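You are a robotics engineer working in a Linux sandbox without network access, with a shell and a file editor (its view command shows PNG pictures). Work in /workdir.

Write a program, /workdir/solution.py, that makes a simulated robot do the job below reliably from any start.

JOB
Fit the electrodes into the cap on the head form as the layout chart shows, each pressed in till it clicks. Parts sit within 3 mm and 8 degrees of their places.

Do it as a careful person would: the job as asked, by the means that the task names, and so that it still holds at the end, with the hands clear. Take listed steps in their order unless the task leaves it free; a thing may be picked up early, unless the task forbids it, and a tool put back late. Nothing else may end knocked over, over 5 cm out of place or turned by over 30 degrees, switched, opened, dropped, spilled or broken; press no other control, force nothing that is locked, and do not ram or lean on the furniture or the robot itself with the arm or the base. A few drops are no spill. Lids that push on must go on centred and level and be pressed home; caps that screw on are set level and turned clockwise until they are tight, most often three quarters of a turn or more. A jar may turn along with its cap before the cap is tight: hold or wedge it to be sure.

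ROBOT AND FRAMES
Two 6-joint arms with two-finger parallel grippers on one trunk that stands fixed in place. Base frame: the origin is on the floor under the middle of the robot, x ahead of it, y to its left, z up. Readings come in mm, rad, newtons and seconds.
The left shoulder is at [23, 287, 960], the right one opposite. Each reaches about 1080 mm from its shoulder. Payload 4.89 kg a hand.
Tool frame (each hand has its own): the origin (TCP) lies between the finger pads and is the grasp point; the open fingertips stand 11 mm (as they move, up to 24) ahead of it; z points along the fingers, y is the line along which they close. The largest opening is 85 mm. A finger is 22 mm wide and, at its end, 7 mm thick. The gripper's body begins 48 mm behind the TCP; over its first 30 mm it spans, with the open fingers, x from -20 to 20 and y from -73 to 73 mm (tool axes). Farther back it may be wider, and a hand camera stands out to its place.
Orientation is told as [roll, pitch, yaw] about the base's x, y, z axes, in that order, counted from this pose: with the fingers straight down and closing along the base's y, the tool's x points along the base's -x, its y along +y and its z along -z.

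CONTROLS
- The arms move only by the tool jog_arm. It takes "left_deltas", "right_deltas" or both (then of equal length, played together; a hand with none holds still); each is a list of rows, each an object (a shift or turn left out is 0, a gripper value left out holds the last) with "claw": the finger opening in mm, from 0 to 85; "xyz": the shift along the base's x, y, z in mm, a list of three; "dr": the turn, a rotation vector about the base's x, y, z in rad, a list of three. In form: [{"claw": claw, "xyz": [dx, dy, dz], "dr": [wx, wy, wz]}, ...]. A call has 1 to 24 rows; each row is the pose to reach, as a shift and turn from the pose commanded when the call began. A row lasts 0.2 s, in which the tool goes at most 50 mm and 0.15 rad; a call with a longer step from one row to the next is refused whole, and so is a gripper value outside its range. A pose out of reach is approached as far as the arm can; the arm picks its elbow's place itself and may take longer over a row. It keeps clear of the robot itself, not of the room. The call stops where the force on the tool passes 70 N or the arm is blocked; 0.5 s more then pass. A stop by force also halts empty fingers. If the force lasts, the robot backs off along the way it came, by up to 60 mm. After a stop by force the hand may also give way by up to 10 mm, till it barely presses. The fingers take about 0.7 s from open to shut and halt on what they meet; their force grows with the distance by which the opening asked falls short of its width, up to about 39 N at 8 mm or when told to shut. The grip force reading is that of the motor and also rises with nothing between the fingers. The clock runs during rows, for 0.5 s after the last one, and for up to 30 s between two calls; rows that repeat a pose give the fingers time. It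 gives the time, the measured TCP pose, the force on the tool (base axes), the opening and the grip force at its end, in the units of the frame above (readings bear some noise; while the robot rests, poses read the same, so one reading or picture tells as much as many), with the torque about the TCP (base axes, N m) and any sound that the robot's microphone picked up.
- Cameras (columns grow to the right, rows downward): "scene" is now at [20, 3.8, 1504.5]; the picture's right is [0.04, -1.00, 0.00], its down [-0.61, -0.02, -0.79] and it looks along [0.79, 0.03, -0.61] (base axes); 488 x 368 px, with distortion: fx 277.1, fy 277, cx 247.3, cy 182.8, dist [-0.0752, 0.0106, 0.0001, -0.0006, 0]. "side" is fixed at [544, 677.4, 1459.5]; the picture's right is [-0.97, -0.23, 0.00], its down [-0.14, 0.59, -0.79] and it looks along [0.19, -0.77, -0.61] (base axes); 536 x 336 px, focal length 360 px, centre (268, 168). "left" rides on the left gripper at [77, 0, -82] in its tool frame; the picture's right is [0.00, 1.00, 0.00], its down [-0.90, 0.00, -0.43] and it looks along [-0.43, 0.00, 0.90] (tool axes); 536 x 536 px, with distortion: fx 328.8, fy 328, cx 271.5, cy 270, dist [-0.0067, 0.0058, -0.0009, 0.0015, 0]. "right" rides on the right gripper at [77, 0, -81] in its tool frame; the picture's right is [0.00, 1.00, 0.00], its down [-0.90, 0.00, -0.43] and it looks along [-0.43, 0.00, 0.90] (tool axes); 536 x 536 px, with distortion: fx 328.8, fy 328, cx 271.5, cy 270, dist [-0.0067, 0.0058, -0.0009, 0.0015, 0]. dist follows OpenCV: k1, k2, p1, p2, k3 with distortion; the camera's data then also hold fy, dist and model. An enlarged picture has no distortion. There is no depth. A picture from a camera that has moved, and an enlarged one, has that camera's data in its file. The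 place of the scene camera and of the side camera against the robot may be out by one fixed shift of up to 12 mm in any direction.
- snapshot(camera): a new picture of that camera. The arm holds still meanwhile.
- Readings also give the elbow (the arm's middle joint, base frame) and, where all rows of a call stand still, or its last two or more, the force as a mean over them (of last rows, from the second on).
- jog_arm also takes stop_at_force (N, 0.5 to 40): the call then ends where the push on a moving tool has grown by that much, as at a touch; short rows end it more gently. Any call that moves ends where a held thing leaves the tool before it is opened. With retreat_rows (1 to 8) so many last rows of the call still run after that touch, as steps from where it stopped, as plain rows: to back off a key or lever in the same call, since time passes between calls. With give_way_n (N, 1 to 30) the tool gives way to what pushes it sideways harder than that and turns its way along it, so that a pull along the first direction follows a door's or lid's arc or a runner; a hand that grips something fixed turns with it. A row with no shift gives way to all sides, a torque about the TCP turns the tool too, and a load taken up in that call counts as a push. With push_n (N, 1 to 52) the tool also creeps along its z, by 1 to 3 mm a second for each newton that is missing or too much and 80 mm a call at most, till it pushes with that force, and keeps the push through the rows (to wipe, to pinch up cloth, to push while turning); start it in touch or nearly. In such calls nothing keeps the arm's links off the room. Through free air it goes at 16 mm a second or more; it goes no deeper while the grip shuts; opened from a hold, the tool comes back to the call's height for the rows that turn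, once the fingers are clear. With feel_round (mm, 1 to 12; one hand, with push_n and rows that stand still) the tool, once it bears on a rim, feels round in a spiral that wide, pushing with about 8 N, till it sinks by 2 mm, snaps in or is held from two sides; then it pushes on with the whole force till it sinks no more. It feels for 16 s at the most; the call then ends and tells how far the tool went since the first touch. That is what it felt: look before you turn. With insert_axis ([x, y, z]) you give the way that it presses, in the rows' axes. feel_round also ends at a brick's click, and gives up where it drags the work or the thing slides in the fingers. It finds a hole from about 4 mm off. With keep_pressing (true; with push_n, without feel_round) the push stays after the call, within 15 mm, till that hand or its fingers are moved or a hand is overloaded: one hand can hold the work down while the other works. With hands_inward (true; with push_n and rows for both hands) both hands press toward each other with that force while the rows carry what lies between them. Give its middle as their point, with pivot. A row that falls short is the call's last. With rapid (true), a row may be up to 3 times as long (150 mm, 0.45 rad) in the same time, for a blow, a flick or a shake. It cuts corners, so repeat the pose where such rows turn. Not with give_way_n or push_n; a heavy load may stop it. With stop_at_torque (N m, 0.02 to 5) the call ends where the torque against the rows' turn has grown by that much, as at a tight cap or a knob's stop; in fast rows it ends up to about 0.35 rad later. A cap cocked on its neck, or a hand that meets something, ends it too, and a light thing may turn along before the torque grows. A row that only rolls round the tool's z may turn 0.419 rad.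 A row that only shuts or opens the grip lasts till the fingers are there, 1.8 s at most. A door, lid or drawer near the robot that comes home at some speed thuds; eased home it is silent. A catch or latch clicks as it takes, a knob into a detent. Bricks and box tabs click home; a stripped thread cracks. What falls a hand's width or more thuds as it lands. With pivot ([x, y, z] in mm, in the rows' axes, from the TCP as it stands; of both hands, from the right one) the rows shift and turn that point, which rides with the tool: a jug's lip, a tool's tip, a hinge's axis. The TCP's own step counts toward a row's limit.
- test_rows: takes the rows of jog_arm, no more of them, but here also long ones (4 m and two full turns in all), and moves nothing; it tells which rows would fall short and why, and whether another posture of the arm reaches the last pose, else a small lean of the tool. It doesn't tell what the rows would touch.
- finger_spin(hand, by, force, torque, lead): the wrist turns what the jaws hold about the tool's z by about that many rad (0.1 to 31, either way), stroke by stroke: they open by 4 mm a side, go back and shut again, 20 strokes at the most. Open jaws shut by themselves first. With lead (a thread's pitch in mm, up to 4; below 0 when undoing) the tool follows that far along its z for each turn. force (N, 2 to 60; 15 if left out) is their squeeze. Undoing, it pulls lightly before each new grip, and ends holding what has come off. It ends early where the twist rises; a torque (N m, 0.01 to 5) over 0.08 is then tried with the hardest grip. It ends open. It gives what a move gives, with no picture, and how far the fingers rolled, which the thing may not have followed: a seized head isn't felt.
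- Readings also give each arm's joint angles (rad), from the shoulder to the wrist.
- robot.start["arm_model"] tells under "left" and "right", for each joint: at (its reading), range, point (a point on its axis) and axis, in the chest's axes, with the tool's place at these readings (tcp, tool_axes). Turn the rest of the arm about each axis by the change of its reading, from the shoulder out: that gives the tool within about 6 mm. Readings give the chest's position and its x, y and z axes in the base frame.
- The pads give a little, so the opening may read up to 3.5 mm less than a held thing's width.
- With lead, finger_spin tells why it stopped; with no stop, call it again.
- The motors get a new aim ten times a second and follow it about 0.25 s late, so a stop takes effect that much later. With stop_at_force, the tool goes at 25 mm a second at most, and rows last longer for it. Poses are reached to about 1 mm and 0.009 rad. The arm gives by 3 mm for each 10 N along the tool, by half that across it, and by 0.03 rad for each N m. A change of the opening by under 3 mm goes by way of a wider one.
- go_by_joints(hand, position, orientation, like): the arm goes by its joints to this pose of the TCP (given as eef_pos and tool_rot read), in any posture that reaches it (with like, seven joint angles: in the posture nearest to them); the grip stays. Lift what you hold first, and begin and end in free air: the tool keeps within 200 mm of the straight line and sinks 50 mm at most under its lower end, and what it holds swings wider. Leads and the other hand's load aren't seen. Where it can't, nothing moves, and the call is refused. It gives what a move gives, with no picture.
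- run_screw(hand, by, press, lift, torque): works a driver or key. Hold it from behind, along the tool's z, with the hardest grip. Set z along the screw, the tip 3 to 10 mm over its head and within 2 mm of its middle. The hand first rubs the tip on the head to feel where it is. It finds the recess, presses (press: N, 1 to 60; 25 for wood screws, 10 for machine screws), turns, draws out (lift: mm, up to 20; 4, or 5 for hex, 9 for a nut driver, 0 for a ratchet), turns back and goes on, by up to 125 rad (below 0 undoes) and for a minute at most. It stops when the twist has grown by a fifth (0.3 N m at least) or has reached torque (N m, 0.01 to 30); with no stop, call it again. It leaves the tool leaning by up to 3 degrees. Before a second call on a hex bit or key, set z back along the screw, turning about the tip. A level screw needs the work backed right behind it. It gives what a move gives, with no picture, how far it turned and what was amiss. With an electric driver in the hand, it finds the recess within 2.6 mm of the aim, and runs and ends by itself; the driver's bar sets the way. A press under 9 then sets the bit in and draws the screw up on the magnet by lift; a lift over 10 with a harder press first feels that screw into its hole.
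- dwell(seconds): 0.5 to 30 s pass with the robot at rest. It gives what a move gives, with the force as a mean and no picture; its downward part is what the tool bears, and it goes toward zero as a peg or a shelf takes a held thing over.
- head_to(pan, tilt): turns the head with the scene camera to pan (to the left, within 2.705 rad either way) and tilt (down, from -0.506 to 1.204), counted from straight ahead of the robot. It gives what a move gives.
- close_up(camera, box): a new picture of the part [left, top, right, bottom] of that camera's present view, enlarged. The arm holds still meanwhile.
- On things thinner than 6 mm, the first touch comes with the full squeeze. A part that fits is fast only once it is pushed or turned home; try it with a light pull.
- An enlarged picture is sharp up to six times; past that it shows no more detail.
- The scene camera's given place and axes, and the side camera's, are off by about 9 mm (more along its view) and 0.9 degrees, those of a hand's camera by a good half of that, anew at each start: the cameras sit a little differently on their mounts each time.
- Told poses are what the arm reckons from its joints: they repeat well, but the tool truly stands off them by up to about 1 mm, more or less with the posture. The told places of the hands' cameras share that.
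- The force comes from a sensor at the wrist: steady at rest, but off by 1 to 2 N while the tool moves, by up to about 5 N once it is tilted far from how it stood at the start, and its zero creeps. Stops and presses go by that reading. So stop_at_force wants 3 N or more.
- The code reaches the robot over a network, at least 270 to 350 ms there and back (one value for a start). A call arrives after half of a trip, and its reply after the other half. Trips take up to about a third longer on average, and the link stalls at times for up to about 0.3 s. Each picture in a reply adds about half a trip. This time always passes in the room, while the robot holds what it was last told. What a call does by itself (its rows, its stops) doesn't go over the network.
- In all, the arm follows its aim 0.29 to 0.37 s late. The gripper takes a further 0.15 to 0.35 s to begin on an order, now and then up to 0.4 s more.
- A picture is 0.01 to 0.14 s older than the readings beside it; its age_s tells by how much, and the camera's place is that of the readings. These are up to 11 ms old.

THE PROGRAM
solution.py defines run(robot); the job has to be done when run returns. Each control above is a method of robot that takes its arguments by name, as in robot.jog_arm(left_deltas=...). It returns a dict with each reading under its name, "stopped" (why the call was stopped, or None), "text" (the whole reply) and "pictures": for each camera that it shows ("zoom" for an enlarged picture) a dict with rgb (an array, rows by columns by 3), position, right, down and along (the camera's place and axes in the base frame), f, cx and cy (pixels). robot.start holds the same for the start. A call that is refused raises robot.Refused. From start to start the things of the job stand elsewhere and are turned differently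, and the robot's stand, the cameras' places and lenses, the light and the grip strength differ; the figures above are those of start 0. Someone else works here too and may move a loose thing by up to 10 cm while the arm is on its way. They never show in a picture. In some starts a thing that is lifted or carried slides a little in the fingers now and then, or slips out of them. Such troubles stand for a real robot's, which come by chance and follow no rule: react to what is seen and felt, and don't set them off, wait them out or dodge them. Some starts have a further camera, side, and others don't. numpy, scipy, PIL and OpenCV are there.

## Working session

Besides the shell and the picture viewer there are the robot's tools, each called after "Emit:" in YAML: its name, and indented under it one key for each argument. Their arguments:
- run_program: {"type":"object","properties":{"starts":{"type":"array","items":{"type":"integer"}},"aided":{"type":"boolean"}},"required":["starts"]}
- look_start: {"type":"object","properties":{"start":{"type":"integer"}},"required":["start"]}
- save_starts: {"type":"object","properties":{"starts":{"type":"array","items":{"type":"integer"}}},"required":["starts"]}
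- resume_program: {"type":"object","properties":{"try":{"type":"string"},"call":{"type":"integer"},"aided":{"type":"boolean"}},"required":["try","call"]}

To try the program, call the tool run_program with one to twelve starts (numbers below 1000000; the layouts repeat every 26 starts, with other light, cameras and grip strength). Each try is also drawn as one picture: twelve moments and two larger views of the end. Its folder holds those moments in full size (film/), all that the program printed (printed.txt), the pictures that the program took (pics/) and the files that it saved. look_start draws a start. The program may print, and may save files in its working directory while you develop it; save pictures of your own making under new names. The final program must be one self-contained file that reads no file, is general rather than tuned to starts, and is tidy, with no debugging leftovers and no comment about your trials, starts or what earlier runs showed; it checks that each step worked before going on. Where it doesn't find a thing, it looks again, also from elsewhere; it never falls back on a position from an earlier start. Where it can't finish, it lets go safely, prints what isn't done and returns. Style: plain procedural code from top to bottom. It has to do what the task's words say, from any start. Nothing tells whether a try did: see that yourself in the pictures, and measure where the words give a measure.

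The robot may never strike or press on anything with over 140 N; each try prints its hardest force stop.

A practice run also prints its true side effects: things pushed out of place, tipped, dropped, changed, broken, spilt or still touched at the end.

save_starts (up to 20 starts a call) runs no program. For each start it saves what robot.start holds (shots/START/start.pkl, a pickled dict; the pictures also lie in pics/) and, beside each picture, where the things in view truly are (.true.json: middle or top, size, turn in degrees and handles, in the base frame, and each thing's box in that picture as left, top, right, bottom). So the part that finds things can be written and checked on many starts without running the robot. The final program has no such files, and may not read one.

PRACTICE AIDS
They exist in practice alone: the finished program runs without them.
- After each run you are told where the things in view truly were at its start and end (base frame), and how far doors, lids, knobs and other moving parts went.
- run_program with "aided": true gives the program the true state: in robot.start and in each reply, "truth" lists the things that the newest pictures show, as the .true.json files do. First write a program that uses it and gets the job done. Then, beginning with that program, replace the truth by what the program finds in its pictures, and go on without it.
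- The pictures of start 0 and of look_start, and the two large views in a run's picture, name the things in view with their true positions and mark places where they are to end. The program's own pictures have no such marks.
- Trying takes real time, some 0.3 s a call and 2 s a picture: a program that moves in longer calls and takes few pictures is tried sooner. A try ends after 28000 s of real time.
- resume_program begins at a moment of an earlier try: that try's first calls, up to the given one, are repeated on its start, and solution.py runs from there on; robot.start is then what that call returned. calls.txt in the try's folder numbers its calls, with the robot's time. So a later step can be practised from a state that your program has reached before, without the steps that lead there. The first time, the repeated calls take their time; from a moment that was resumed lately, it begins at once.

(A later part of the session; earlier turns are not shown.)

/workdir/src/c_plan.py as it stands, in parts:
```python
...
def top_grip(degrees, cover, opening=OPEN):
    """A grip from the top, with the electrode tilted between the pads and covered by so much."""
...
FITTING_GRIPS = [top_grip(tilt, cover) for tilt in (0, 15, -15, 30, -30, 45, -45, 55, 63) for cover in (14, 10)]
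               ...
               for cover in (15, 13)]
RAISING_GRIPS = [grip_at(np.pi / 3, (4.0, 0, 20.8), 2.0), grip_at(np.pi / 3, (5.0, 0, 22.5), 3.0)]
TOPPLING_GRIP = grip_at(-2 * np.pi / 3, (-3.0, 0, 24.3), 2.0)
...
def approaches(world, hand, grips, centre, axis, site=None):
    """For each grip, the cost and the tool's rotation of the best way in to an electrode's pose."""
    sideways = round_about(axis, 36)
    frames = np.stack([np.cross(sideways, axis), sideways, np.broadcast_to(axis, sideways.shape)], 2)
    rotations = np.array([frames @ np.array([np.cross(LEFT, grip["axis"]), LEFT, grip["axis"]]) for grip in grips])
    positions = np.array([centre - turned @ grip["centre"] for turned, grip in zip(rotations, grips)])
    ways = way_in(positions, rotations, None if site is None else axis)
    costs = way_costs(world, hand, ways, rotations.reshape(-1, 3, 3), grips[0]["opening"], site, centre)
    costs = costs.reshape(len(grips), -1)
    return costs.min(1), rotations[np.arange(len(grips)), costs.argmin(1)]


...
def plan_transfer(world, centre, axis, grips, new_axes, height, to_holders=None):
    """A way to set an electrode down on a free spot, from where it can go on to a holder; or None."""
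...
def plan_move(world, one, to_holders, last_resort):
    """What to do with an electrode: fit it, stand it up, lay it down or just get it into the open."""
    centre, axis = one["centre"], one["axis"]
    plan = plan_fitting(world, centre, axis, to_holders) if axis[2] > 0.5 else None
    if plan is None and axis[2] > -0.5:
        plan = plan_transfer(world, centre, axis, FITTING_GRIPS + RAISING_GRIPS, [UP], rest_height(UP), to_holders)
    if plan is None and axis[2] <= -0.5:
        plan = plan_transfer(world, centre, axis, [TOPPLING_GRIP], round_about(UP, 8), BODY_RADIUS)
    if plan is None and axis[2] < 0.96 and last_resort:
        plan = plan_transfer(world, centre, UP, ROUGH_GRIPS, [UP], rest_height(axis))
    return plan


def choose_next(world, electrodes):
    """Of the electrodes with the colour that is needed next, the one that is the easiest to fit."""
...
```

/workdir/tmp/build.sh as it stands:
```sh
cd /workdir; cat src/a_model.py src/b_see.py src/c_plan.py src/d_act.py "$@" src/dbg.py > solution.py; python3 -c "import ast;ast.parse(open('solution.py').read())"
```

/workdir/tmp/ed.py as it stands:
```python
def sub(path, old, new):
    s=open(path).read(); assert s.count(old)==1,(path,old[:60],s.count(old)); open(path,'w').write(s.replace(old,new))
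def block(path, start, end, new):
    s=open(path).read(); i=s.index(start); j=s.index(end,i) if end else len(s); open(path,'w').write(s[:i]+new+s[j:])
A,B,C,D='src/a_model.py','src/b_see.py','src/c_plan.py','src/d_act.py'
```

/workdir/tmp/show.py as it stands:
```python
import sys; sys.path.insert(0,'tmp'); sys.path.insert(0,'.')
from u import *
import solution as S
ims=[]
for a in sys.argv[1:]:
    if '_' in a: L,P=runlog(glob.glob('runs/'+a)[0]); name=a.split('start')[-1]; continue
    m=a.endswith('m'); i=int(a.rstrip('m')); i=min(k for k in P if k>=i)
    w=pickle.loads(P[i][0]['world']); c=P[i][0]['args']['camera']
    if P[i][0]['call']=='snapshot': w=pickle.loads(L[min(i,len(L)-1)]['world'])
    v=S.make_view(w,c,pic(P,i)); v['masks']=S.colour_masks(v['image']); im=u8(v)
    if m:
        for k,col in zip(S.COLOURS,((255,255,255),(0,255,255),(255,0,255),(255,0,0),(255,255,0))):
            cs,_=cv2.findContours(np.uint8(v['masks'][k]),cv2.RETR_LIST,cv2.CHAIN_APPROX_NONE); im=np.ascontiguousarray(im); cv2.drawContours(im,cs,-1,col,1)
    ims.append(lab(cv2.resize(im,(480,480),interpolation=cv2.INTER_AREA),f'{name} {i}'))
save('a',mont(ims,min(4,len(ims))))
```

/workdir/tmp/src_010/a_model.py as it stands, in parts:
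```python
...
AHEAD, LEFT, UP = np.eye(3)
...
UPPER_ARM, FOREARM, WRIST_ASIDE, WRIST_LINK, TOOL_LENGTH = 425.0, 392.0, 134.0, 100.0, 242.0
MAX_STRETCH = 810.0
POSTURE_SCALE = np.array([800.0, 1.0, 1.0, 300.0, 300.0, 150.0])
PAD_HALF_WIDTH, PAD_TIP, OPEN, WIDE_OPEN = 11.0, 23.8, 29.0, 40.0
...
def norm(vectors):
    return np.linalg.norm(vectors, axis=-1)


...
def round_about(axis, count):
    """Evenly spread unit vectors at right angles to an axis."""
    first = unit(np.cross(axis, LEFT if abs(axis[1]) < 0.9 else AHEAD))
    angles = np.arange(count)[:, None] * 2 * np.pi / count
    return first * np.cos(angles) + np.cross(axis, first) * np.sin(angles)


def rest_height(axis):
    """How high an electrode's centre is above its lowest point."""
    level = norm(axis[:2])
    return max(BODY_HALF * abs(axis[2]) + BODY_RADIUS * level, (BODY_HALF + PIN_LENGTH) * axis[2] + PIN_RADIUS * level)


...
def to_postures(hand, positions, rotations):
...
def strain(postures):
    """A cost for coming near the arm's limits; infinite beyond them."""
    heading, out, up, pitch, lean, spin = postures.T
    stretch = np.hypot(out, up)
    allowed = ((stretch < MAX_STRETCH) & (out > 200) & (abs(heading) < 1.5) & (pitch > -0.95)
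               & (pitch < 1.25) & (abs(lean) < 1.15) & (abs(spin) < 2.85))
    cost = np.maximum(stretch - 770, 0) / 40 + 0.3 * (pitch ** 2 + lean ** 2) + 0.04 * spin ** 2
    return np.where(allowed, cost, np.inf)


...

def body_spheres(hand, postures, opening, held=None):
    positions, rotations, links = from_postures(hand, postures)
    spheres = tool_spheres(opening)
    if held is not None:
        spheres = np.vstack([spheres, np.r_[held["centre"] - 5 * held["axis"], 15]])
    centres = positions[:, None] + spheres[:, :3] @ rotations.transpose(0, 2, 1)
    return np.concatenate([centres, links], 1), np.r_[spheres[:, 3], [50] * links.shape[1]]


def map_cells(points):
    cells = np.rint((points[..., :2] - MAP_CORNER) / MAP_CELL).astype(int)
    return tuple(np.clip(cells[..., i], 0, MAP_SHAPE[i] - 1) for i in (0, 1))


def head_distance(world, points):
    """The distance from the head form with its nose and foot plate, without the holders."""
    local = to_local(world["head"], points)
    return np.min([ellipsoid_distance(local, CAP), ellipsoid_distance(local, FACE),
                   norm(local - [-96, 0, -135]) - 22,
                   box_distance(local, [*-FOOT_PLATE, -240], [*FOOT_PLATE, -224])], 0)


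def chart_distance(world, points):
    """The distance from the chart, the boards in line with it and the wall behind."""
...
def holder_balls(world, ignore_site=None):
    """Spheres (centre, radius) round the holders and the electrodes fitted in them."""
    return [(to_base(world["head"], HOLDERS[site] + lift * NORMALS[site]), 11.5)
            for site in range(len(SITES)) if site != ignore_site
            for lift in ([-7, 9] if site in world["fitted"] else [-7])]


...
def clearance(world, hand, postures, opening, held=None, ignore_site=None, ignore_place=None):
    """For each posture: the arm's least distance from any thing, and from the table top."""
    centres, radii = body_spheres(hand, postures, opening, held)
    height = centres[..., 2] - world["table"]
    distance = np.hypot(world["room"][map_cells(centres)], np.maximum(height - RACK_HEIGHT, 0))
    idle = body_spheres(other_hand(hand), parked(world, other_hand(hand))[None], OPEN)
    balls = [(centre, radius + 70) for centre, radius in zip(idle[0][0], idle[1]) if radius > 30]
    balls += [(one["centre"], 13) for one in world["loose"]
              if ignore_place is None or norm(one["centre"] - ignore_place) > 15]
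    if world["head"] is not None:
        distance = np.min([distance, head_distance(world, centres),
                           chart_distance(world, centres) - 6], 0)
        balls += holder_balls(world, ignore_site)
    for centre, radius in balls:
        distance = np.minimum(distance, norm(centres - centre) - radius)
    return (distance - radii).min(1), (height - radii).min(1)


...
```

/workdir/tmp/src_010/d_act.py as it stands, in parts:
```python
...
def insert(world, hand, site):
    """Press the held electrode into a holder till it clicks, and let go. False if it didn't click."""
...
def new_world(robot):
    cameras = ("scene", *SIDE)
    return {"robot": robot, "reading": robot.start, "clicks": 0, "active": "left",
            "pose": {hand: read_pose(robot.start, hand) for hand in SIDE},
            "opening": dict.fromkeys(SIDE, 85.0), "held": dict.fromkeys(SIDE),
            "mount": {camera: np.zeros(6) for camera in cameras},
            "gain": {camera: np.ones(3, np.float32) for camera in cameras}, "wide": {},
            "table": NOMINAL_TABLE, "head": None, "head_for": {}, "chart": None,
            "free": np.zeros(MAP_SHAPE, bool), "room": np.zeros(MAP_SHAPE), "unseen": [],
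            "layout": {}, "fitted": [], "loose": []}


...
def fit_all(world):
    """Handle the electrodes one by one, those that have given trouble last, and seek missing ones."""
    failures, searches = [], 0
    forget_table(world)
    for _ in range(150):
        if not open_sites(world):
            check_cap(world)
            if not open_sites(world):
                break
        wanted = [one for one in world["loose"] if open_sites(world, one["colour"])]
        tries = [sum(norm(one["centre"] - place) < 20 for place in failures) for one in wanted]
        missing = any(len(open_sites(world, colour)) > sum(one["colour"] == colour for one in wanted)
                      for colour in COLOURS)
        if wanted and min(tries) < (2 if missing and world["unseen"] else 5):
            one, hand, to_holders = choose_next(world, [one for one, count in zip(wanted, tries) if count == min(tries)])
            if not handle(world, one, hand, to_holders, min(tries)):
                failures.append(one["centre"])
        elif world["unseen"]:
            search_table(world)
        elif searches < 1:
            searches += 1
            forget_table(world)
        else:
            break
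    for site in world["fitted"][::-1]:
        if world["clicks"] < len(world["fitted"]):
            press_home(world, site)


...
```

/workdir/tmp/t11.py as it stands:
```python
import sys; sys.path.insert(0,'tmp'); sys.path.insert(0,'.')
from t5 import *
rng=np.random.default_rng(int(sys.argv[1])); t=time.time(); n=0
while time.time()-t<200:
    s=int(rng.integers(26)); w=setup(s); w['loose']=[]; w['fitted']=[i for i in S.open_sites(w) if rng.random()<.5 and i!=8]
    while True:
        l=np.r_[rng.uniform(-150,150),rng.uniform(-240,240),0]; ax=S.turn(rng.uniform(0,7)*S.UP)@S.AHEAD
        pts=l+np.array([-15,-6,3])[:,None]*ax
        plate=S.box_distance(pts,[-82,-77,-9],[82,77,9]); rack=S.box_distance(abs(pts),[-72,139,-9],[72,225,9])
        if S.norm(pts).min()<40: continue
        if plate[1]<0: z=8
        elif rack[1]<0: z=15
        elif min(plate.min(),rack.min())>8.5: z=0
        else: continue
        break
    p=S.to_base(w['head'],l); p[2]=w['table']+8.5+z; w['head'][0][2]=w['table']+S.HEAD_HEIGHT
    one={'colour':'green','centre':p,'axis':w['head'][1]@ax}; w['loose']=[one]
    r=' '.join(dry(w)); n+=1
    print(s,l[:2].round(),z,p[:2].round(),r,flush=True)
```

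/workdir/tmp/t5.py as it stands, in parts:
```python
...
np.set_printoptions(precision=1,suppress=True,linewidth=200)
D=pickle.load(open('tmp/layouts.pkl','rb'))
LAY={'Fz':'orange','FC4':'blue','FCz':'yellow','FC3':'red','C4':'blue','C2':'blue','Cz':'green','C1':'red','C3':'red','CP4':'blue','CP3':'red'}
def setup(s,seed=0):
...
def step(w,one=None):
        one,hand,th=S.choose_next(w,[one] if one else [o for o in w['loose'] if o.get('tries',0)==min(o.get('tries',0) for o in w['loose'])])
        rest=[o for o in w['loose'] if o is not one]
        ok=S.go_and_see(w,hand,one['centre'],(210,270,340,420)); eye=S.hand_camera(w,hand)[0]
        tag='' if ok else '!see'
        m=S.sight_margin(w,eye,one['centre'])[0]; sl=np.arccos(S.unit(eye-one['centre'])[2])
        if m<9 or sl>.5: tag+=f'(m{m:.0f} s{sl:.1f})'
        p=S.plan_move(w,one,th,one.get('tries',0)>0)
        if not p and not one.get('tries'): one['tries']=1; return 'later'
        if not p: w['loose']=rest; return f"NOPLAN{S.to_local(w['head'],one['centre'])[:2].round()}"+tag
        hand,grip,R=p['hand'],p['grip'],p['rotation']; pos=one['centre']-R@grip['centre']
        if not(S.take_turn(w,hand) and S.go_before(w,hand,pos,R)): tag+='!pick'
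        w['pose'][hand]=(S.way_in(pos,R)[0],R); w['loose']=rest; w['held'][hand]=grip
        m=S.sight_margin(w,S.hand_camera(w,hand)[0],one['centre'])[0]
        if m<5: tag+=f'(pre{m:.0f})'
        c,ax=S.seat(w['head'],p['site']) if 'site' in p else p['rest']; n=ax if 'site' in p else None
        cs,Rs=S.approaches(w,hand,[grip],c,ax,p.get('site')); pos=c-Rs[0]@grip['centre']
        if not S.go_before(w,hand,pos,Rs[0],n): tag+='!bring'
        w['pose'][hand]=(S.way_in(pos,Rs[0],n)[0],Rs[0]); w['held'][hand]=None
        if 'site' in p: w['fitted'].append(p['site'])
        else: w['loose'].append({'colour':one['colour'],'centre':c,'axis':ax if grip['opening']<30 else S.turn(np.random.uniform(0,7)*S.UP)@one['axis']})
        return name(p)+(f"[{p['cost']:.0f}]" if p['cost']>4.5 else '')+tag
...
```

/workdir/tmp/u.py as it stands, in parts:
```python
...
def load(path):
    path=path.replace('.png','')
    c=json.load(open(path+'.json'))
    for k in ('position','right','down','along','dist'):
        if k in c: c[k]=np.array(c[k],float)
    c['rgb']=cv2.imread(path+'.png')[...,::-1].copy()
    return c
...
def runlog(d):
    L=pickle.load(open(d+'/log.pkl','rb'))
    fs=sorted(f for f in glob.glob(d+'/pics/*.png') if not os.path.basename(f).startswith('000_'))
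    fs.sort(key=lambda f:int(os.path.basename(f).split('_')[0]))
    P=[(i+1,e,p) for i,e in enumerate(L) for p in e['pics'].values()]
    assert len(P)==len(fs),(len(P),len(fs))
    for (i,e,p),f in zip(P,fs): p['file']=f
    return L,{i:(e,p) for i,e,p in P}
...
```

```bash
cd /workdir && cat > tmp/t14.py <<'E'
import sys; sys.path.insert(0,'tmp'); sys.path.insert(0,'.')
from t5 import *
np.set_printoptions(precision=2,suppress=True,linewidth=200)
W=pickle.load(open('runs/007_start17/world.pkl','rb'))
D[17]['head']=W['head']; D[17]['chart']=W['chart']
w=setup(17); p=np.array([1029,192,738.]); res=[]
for tilt in range(56,80,2):
  for cover in (10,):
    g=S.top_grip(tilt,cover)
    side=S.round_about(S.UP,360); fr=np.stack([np.cross(side,S.UP),side,np.broadcast_to(S.UP,side.shape)],2)
    R=fr@np.array([np.cross(S.LEFT,g['axis']),S.LEFT,g['axis']])
    P=S.to_postures('left',p-R@g['centre'],R)
    ok=(np.hypot(P[:,1],P[:,2])<812)&(P[:,4]<-.5)
    if not ok.any(): continue
    c,r=S.body_spheres('left',P[ok],29); r=r.copy(); r[43:]=40
    h=c[...,2]-w['table']
    ds=np.array([S.head_distance(w,c),S.chart_distance(w,c),np.hypot(w['room'][S.map_cells(c)],np.maximum(h-15,0)),h,np.min([S.norm(c-a)-b for a,b in S.holder_balls(w)],0)])-r
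    d=ds.min(0); 
    for k in np.argsort(-d.min(1))[:9:4]:
      print(tilt,cover,round(d.min(1)[k],1),P[ok][k],'st',np.hypot(*P[ok][k,1:3]).round(),ds[:,k].min(1),ds[:,k].argmin(1))
E
python3 tmp/t14.py; python3 - <<'E'
import pickle
st=pickle.load(open('/workdir/shots/17/start.pkl','rb')); print(st['arm_model']['left'])
E
```

```text
56 10 -17.5 [  0.12 806.36 -85.39   0.2   -0.96   1.82] st 811.0 [-17.49  42.71   3.04  17.97  25.56] [52 49 16  0 52]
56 10 -22.2 [  0.12 794.6  -95.01   0.3   -0.94   1.94] st 800.0 [-22.23  47.66   2.97  17.97  29.02] [52 49 16  0 53]
56 10 -24.8 [   0.12  783.96 -103.82    0.4    -0.92    2.05] st 791.0 [-24.76  52.62   2.97  17.97  27.91] [52 49 16  0 53]
58 10 -12.9 [  0.13 805.05 -93.66   0.21  -1.     1.82] st 810.0 [-12.9   37.54   2.97  17.9   34.61] [52 49 16  0 52]
58 10 -16.1 [   0.13  793.22 -103.96    0.32   -0.98    1.95] st 800.0 [-16.06  42.22   2.9   17.9   37.56] [52 49 16  0 53]
58 10 -21.0 [   0.12  782.59 -113.29    0.42   -0.95    2.07] st 791.0 [-21.    46.93   2.9   17.9   37.38] [52 49 16  0 53]
60 10 -7.7 [   0.13  803.87 -102.2     0.22   -1.03    1.82] st 810.0 [-7.66 32.27  2.9  17.83 43.79] [52 49 16  0 52]
60 10 -11.3 [   0.13  792.03 -113.24    0.33   -1.01    1.96] st 800.0 [-11.27  36.6    2.83  17.83  46.42] [52 49 16  0 53]
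60 10 -17.3 [   0.13  781.48 -123.12    0.44   -0.99    2.08] st 791.0 [-17.33  41.     2.83  17.83  47.1 ] [52 49 16  0 53]
62 10 -1.9 [   0.14  802.82 -111.01    0.23   -1.07    1.83] st 810.0 [-1.85 26.9   2.82 17.75 53.13] [52 49 16  0 52]
62 10 -7.9 [   0.14  791.04 -122.86    0.35   -1.05    1.97] st 801.0 [-7.94 30.79  2.75 17.75 55.59] [52 49 16  0 53]
62 10 -13.1 [   0.13  780.67 -133.31    0.46   -1.02    2.1 ] st 792.0 [-13.05  34.8    2.75  17.75  55.54] [52 49 16  0 54]
64 10 1.4 [   0.14  801.9  -120.13    0.24   -1.1     1.84] st 811.0 [ 1.43 21.4   2.73 17.66 62.15] [52 49 16  0 52]
64 10 -4.1 [   0.14  790.29 -132.87    0.37   -1.08    1.99] st 801.0 [-4.07 24.75  2.66 17.66 65.04] [52 49 16  0 53]
64 10 -8.1 [   0.14  780.18 -143.9     0.49   -1.05    2.13] st 793.0 [-8.15 28.29  2.66 17.66 60.72] [52 49 16  0 39]
66 10 2.6 [   0.15  801.13 -129.58    0.25   -1.14    1.85] st 812.0 [ 4.63 15.76  2.64 17.57 70.37] [52 49 16  0 52]
66 10 0.4 [   0.15  789.81 -143.29    0.39   -1.11    2.01] st 803.0 [ 0.36 18.43  2.57 17.57 74.8 ] [52 49 16  0 53]
66 10 -2.6 [   0.14  780.07 -154.91    0.52   -1.08    2.15] st 795.0 [-2.58 21.41  2.57 17.57 65.39] [52 49 16  0 39]
68 10 2.5 [   0.15  797.6  -143.31    0.31   -1.17    1.9 ] st 810.0 [ 7.36 10.4   2.54 17.47 81.01] [52 49 16  0 52]
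68 10 2.5 [   0.15  784.87 -160.61    0.49   -1.13    2.11] st 801.0 [ 4.51 12.83  2.47 17.47 75.48] [52 49 16  0 39]
68 10 2.5 [   0.14  776.14 -171.49    0.62   -1.09    2.25] st 795.0 [ 2.85 15.68  2.47 17.47 65.46] [52 49 16  0 39]
70 10 2.4 [   0.15  781.27 -178.33    0.6    -1.14    2.22] st 801.0 [ 9.63  6.28  2.36 13.18 75.7 ] [52 49 16 52 39]
70 10 2.4 [   0.15  783.32 -175.45    0.57   -1.15    2.18] st 803.0 [10.89  5.76  2.36 16.49 78.17] [52 49 16 52 39]
70 10 2.4 [   0.15  777.27 -183.53    0.67   -1.12    2.29] st 799.0 [ 2.47  7.63  2.36  7.2  70.89] [52 49 16 52 39]
72 10 -2.2 [   0.15  782.77 -190.81    0.65   -1.17    2.26] st 806.0 [ 0.07 -2.15  2.25  0.12 81.09] [52 49 16 52 41]
72 10 -2.9 [   0.16  788.52 -181.29    0.53   -1.2     2.14] st 809.0 [12.31 -2.9   2.25 11.08 84.64] [52 49 16 52 41]
72 10 -10.5 [   0.15  777.22 -198.32    0.75   -1.14    2.37] st 802.0 [-10.45  -0.27   2.25  -8.5   74.31] [52 49 16 52 39]
74 10 -11.5 [   0.16  786.74 -200.91    0.67   -1.21    2.27] st 812.0 [ -3.16 -11.54   2.13 -10.17  82.31] [52 49 16 52 41]
74 10 -22.0 [   0.15  779.94 -211.17    0.8    -1.16    2.42] st 808.0 [-15.58  -9.67   2.13 -21.97  77.45] [52 49 16 52 41]
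74 10 -30.0 [   0.14  772.6  -218.19    0.91   -1.1     2.54] st 803.0 [-26.45  -5.28   2.13 -30.05  72.04] [52 49 16 52 39]
76 10 -41.6 [   0.15  778.28 -229.4     0.95   -1.14    2.57] st 811.0 [-19.   -16.6    2.01 -41.61  73.91] [52 49 16 52 41]
76 10 -47.0 [   0.14  770.33 -234.07    1.04   -1.08    2.66] st 805.0 [-29.12 -10.18   2.01 -46.98  69.28] [52 49 16 52 41]
76 10 -50.6 [   0.13  761.77 -237.22    1.1    -1.01    2.74] st 798.0 [-37.56  -2.     2.01 -50.6   64.98] [52 49 16 52 41]
78 10 -60.4 [   0.14  772.54 -246.89    1.12   -1.08    2.74] st 811.0 [-21.71 -18.13   0.78 -60.38  68.19] [52 49 29 52 41]
78 10 -63.0 [   0.13  763.43 -249.21    1.17   -1.      2.8 ] st 803.0 [-25.34  -8.96  -3.37 -63.04  63.79] [53 49 44 52 41]
78 10 -64.9 [   0.12  754.19 -250.8     1.22   -0.93    2.85] st 795.0 [-37.49   1.23  -7.26 -64.87  59.82] [39 49 44 52 41]
{'at': [-0.52028, -0.54681, 0.0, 1.90904, 1.36153, 1.5708, -0.52011], 'range': [[-2.96706, 2.96706], [-1.65806, 1.95477], [0.0, 0.0], [0.03491, 2.86234], [-1.15192, 4.76475], [-2.96706, 2.96706], [-3.05433, 3.05433]], 'point': [[60.0, 420.0, 0.0], [128.6, 300.3, 0.0], [128.6, 300.3, 0.0], [-128.3, 304.1, 363.0], [204.5, 494.7, 444.2], [267.6, 384.5, 444.2], [354.3, 434.2, 344.2]], 'axis': [[0.0, 0.0, -1.0], [-0.4971, 0.8677, 0.0], [0.0, 0.0, 0.0], [-0.4971, 0.8677, 0.0], [0.4971, -0.8677, 0.0], [0.8677, 0.4971, -0.0006], [0.0005, 0.0003, 1.0]], 'slides': [False, False, False, False, False, False, False], 'tcp': [354.3, 434.2, 202.1], 'tool_axes': [[-1.0, -0.0002, 0.0005], [-0.0002, 1.0, -0.0003], [-0.0005, -0.0003, -1.0]]}
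```

```bash
cd /workdir && cat > tmp/t15.py <<'E'
import sys; sys.path.insert(0,'tmp'); sys.path.insert(0,'.')
from t5 import *
np.set_printoptions(precision=1,suppress=True,linewidth=200)
W=pickle.load(open('runs/007_start17/world.pkl','rb'))
D[17]['head']=W['head']; D[17]['chart']=W['chart']
w=setup(17); p=np.array([1029,192,738.]); res=[]
for back,lift in ((0,0),(0,5),(45,5),(20,5),(20,15),(10,20),(0,20),(30,0)):
  best=[]
  for tilt in range(60,74,1):
    g=S.top_grip(tilt,10)
    side=S.round_about(S.UP,360); fr=np.stack([np.cross(side,S.UP),side,np.broadcast_to(S.UP,side.shape)],2)
    R=fr@np.array([np.cross(S.LEFT,g['axis']),S.LEFT,g['axis']])
    out=[]
    for b,l in ((0,0),(back,lift)):
      P=S.to_postures('left',p-R@g['centre']-b*R[:,:,2]+l*S.UP,R)
      ok=(np.hypot(P[:,1],P[:,2])<812)&(P[:,4]<-.5)
      c,r=S.body_spheres('left',P,29); r=r.copy(); r[43:]=40; c=c[:,32:]; r=r[32:]
      h=c[...,2]-w['table']
      ds=np.array([S.head_distance(w,c),S.chart_distance(w,c),np.hypot(w['room'][S.map_cells(c)],np.maximum(h-15,0))])-r
      out.append(np.where(ok,ds.min(2),-99))
    out=np.array(out); k=out.min((0,1)).argmax(); best.append((out[:,:,k].min(),tilt,out[:,:,k].ravel(),P[k]*[100,1,1,100,100,100]))
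  print(back,lift,*max(best,key=lambda b:b[0]))
E
python3 tmp/t15.py; python3 tmp/show.py 007_start17 $(python3 -c "
import sys; sys.path.insert(0,'tmp')
from u import *
L,P=runlog('runs/007_start17'); print(*list(P)[:30][18:26])")
```

```text
0 0 8.210135073913747 69 [ 8.2  8.3 22.6  8.2  8.3 22.6] [  15.1  789.7 -159.8   43.7 -116.4  204.1]
0 5 7.6039191454596775 69 [ 8.6  7.9 22.2  7.6 10.4 26.9] [  15.2  792.1 -151.2   39.8 -117.2  199.9]
45 5 8.210135073913747 69 [ 8.2  8.3 22.6 14.5 19.5 63.1] [  19.9  772.8 -129.    33.2 -118.2  192.8]
20 5 8.210135073913747 69 [ 8.2  8.3 22.6 19.1 14.9 42.1] [  17.2  781.9 -143.5   39.2 -117.3  199.2]
20 15 8.210135073913747 69 [ 8.2  8.3 22.6 18.2 19.8 50.7] [  17.2  781.9 -133.5   39.2 -117.3  199.2]
10 20 8.210135073913747 69 [ 8.2  8.3 22.6 11.2 20.1 47.4] [  16.2  785.7 -134.2   41.5 -116.8  201.7]
0 20 7.274132535225995 69 [ 9.6  7.3 23.4  7.7 17.  42.1] [  15.3  797.4 -128.5   31.6 -118.4  191. ]
30 0 8.210135073913747 69 [ 8.2  8.3 22.6 19.4 14.6 45.7] [  18.3  778.2 -142.8   36.9 -117.6  196.7]
```

```bash
cd /workdir && cat > tmp/e3.py <<'E'
import sys; sys.path.insert(0,'tmp')
from ed import *
sub(A,'''MAX_STRETCH = 810.0
''','''MAX_STRETCH, LINK_RADIUS = 810.0, 40.0
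''')
sub(A,'(abs(lean) < 1.15)','(abs(lean) < 1.2)')
sub(A,'def body_spheres(hand, postures, opening, held=None):','def body_spheres(hand, postures, opening, held=None, spare=10):')
sub(A,'[50] * links.shape[1]]','[LINK_RADIUS + spare] * links.shape[1]]')
sub(A,'''    centres, radii = body_spheres(hand, postures, opening, held)
''','''    spare = 3 if world["tight"] else 10
    centres, radii = body_spheres(hand, postures, opening, held, spare)
''')
sub(A,'chart_distance(world, centres) - 6], 0)','chart_distance(world, centres) - 0.6 * spare], 0)')
sub(C,'    sideways = round_about(axis, 36)','    sideways = round_about(axis, 180 if world["tight"] else 36)')
sub(C,'''RAISING_GRIPS = [''','''LOW_GRIPS = [top_grip(tilt, cover) for tilt in (65, 67, 69) for cover in (14, 10)]
RAISING_GRIPS = [''')
sub(C,'''        plan = plan_transfer(world, centre, axis, FITTING_GRIPS + RAISING_GRIPS, [UP], rest_height(UP), to_holders)
''','''        grips = FITTING_GRIPS + RAISING_GRIPS + (LOW_GRIPS if world["tight"] else [])
        plan = plan_transfer(world, centre, axis, grips, [UP], rest_height(UP), to_holders)
''')
sub(D,'''"clicks": 0, "active": "left",''','''"clicks": 0, "active": "left", "tight": False,''')
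sub(D,'''            one, hand, to_holders = choose_next(''','''            world["tight"] = min(tries) > 1
            one, hand, to_holders = choose_next(''')
T='tmp/t5.py'
sub(T,'''        one,hand,th=S.choose_next(''','''        w['tight']=min(o.get('tries',0) for o in w['loose'])>1
        one,hand,th=S.choose_next(''')
sub(T,"if not p and not one.get('tries'): one['tries']=1; return 'later'","if not p and one.get('tries',0)<2: one['tries']=one.get('tries',0)+1; return 'later'")
sub(T,"D=pickle.load(open('tmp/layouts.pkl','rb'))","D=pickle.load(open('tmp/layouts.pkl','rb')); W=pickle.load(open('runs/007_start17/world.pkl','rb')); D[17]['head']=W['head']; D[17]['chart']=W['chart']")
E
python3 tmp/e3.py && sh tmp/build.sh && export OMP_NUM_THREADS=1 OPENBLAS_NUM_THREADS=1; (python3 tmp/t11.py 1 > tmp/o1 2>&1 &) ; timeout 560 python3 tmp/t5.py 17; sleep 180; grep -c . tmp/o1; grep 'NOPLAN\|later later\|!' tmp/o1
```

```text
17 l55>CP3 l-45>C3 l0>T[5] l-15>C1 later l-15>Cz l0>CP4 l0>C2 l0>FCz l-15>C4 l30>Fz l-30>FC4 later l67>T[7] l-30>FC3 | 183s cpu15
65
13 [141.   8.] 0 [661. -66.] later later NOPLAN[141.   8.](m5 s0.0)
11 [102.   5.] 0 [876. -80.] later later NOPLAN[102.   5.]
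23 [-23.  43.] 8 [748. -40.] later later NOPLAN[-23.  43.](m9 s0.8)
17 [-37. -38.] 8 [817. 227.] later later NOPLAN[-37. -38.](m9 s0.8)
12 [58. 10.] 8 [ 752. -140.] later later NOPLAN[58. 10.](m9 s0.8)
24 [146.  46.] 0 [960.  17.] later later NOPLAN[146.  46.](m1 s0.2)
12 [102. -22.] 0 [ 762. -194.] later later r-28w>T l60>T l0>Cz
```

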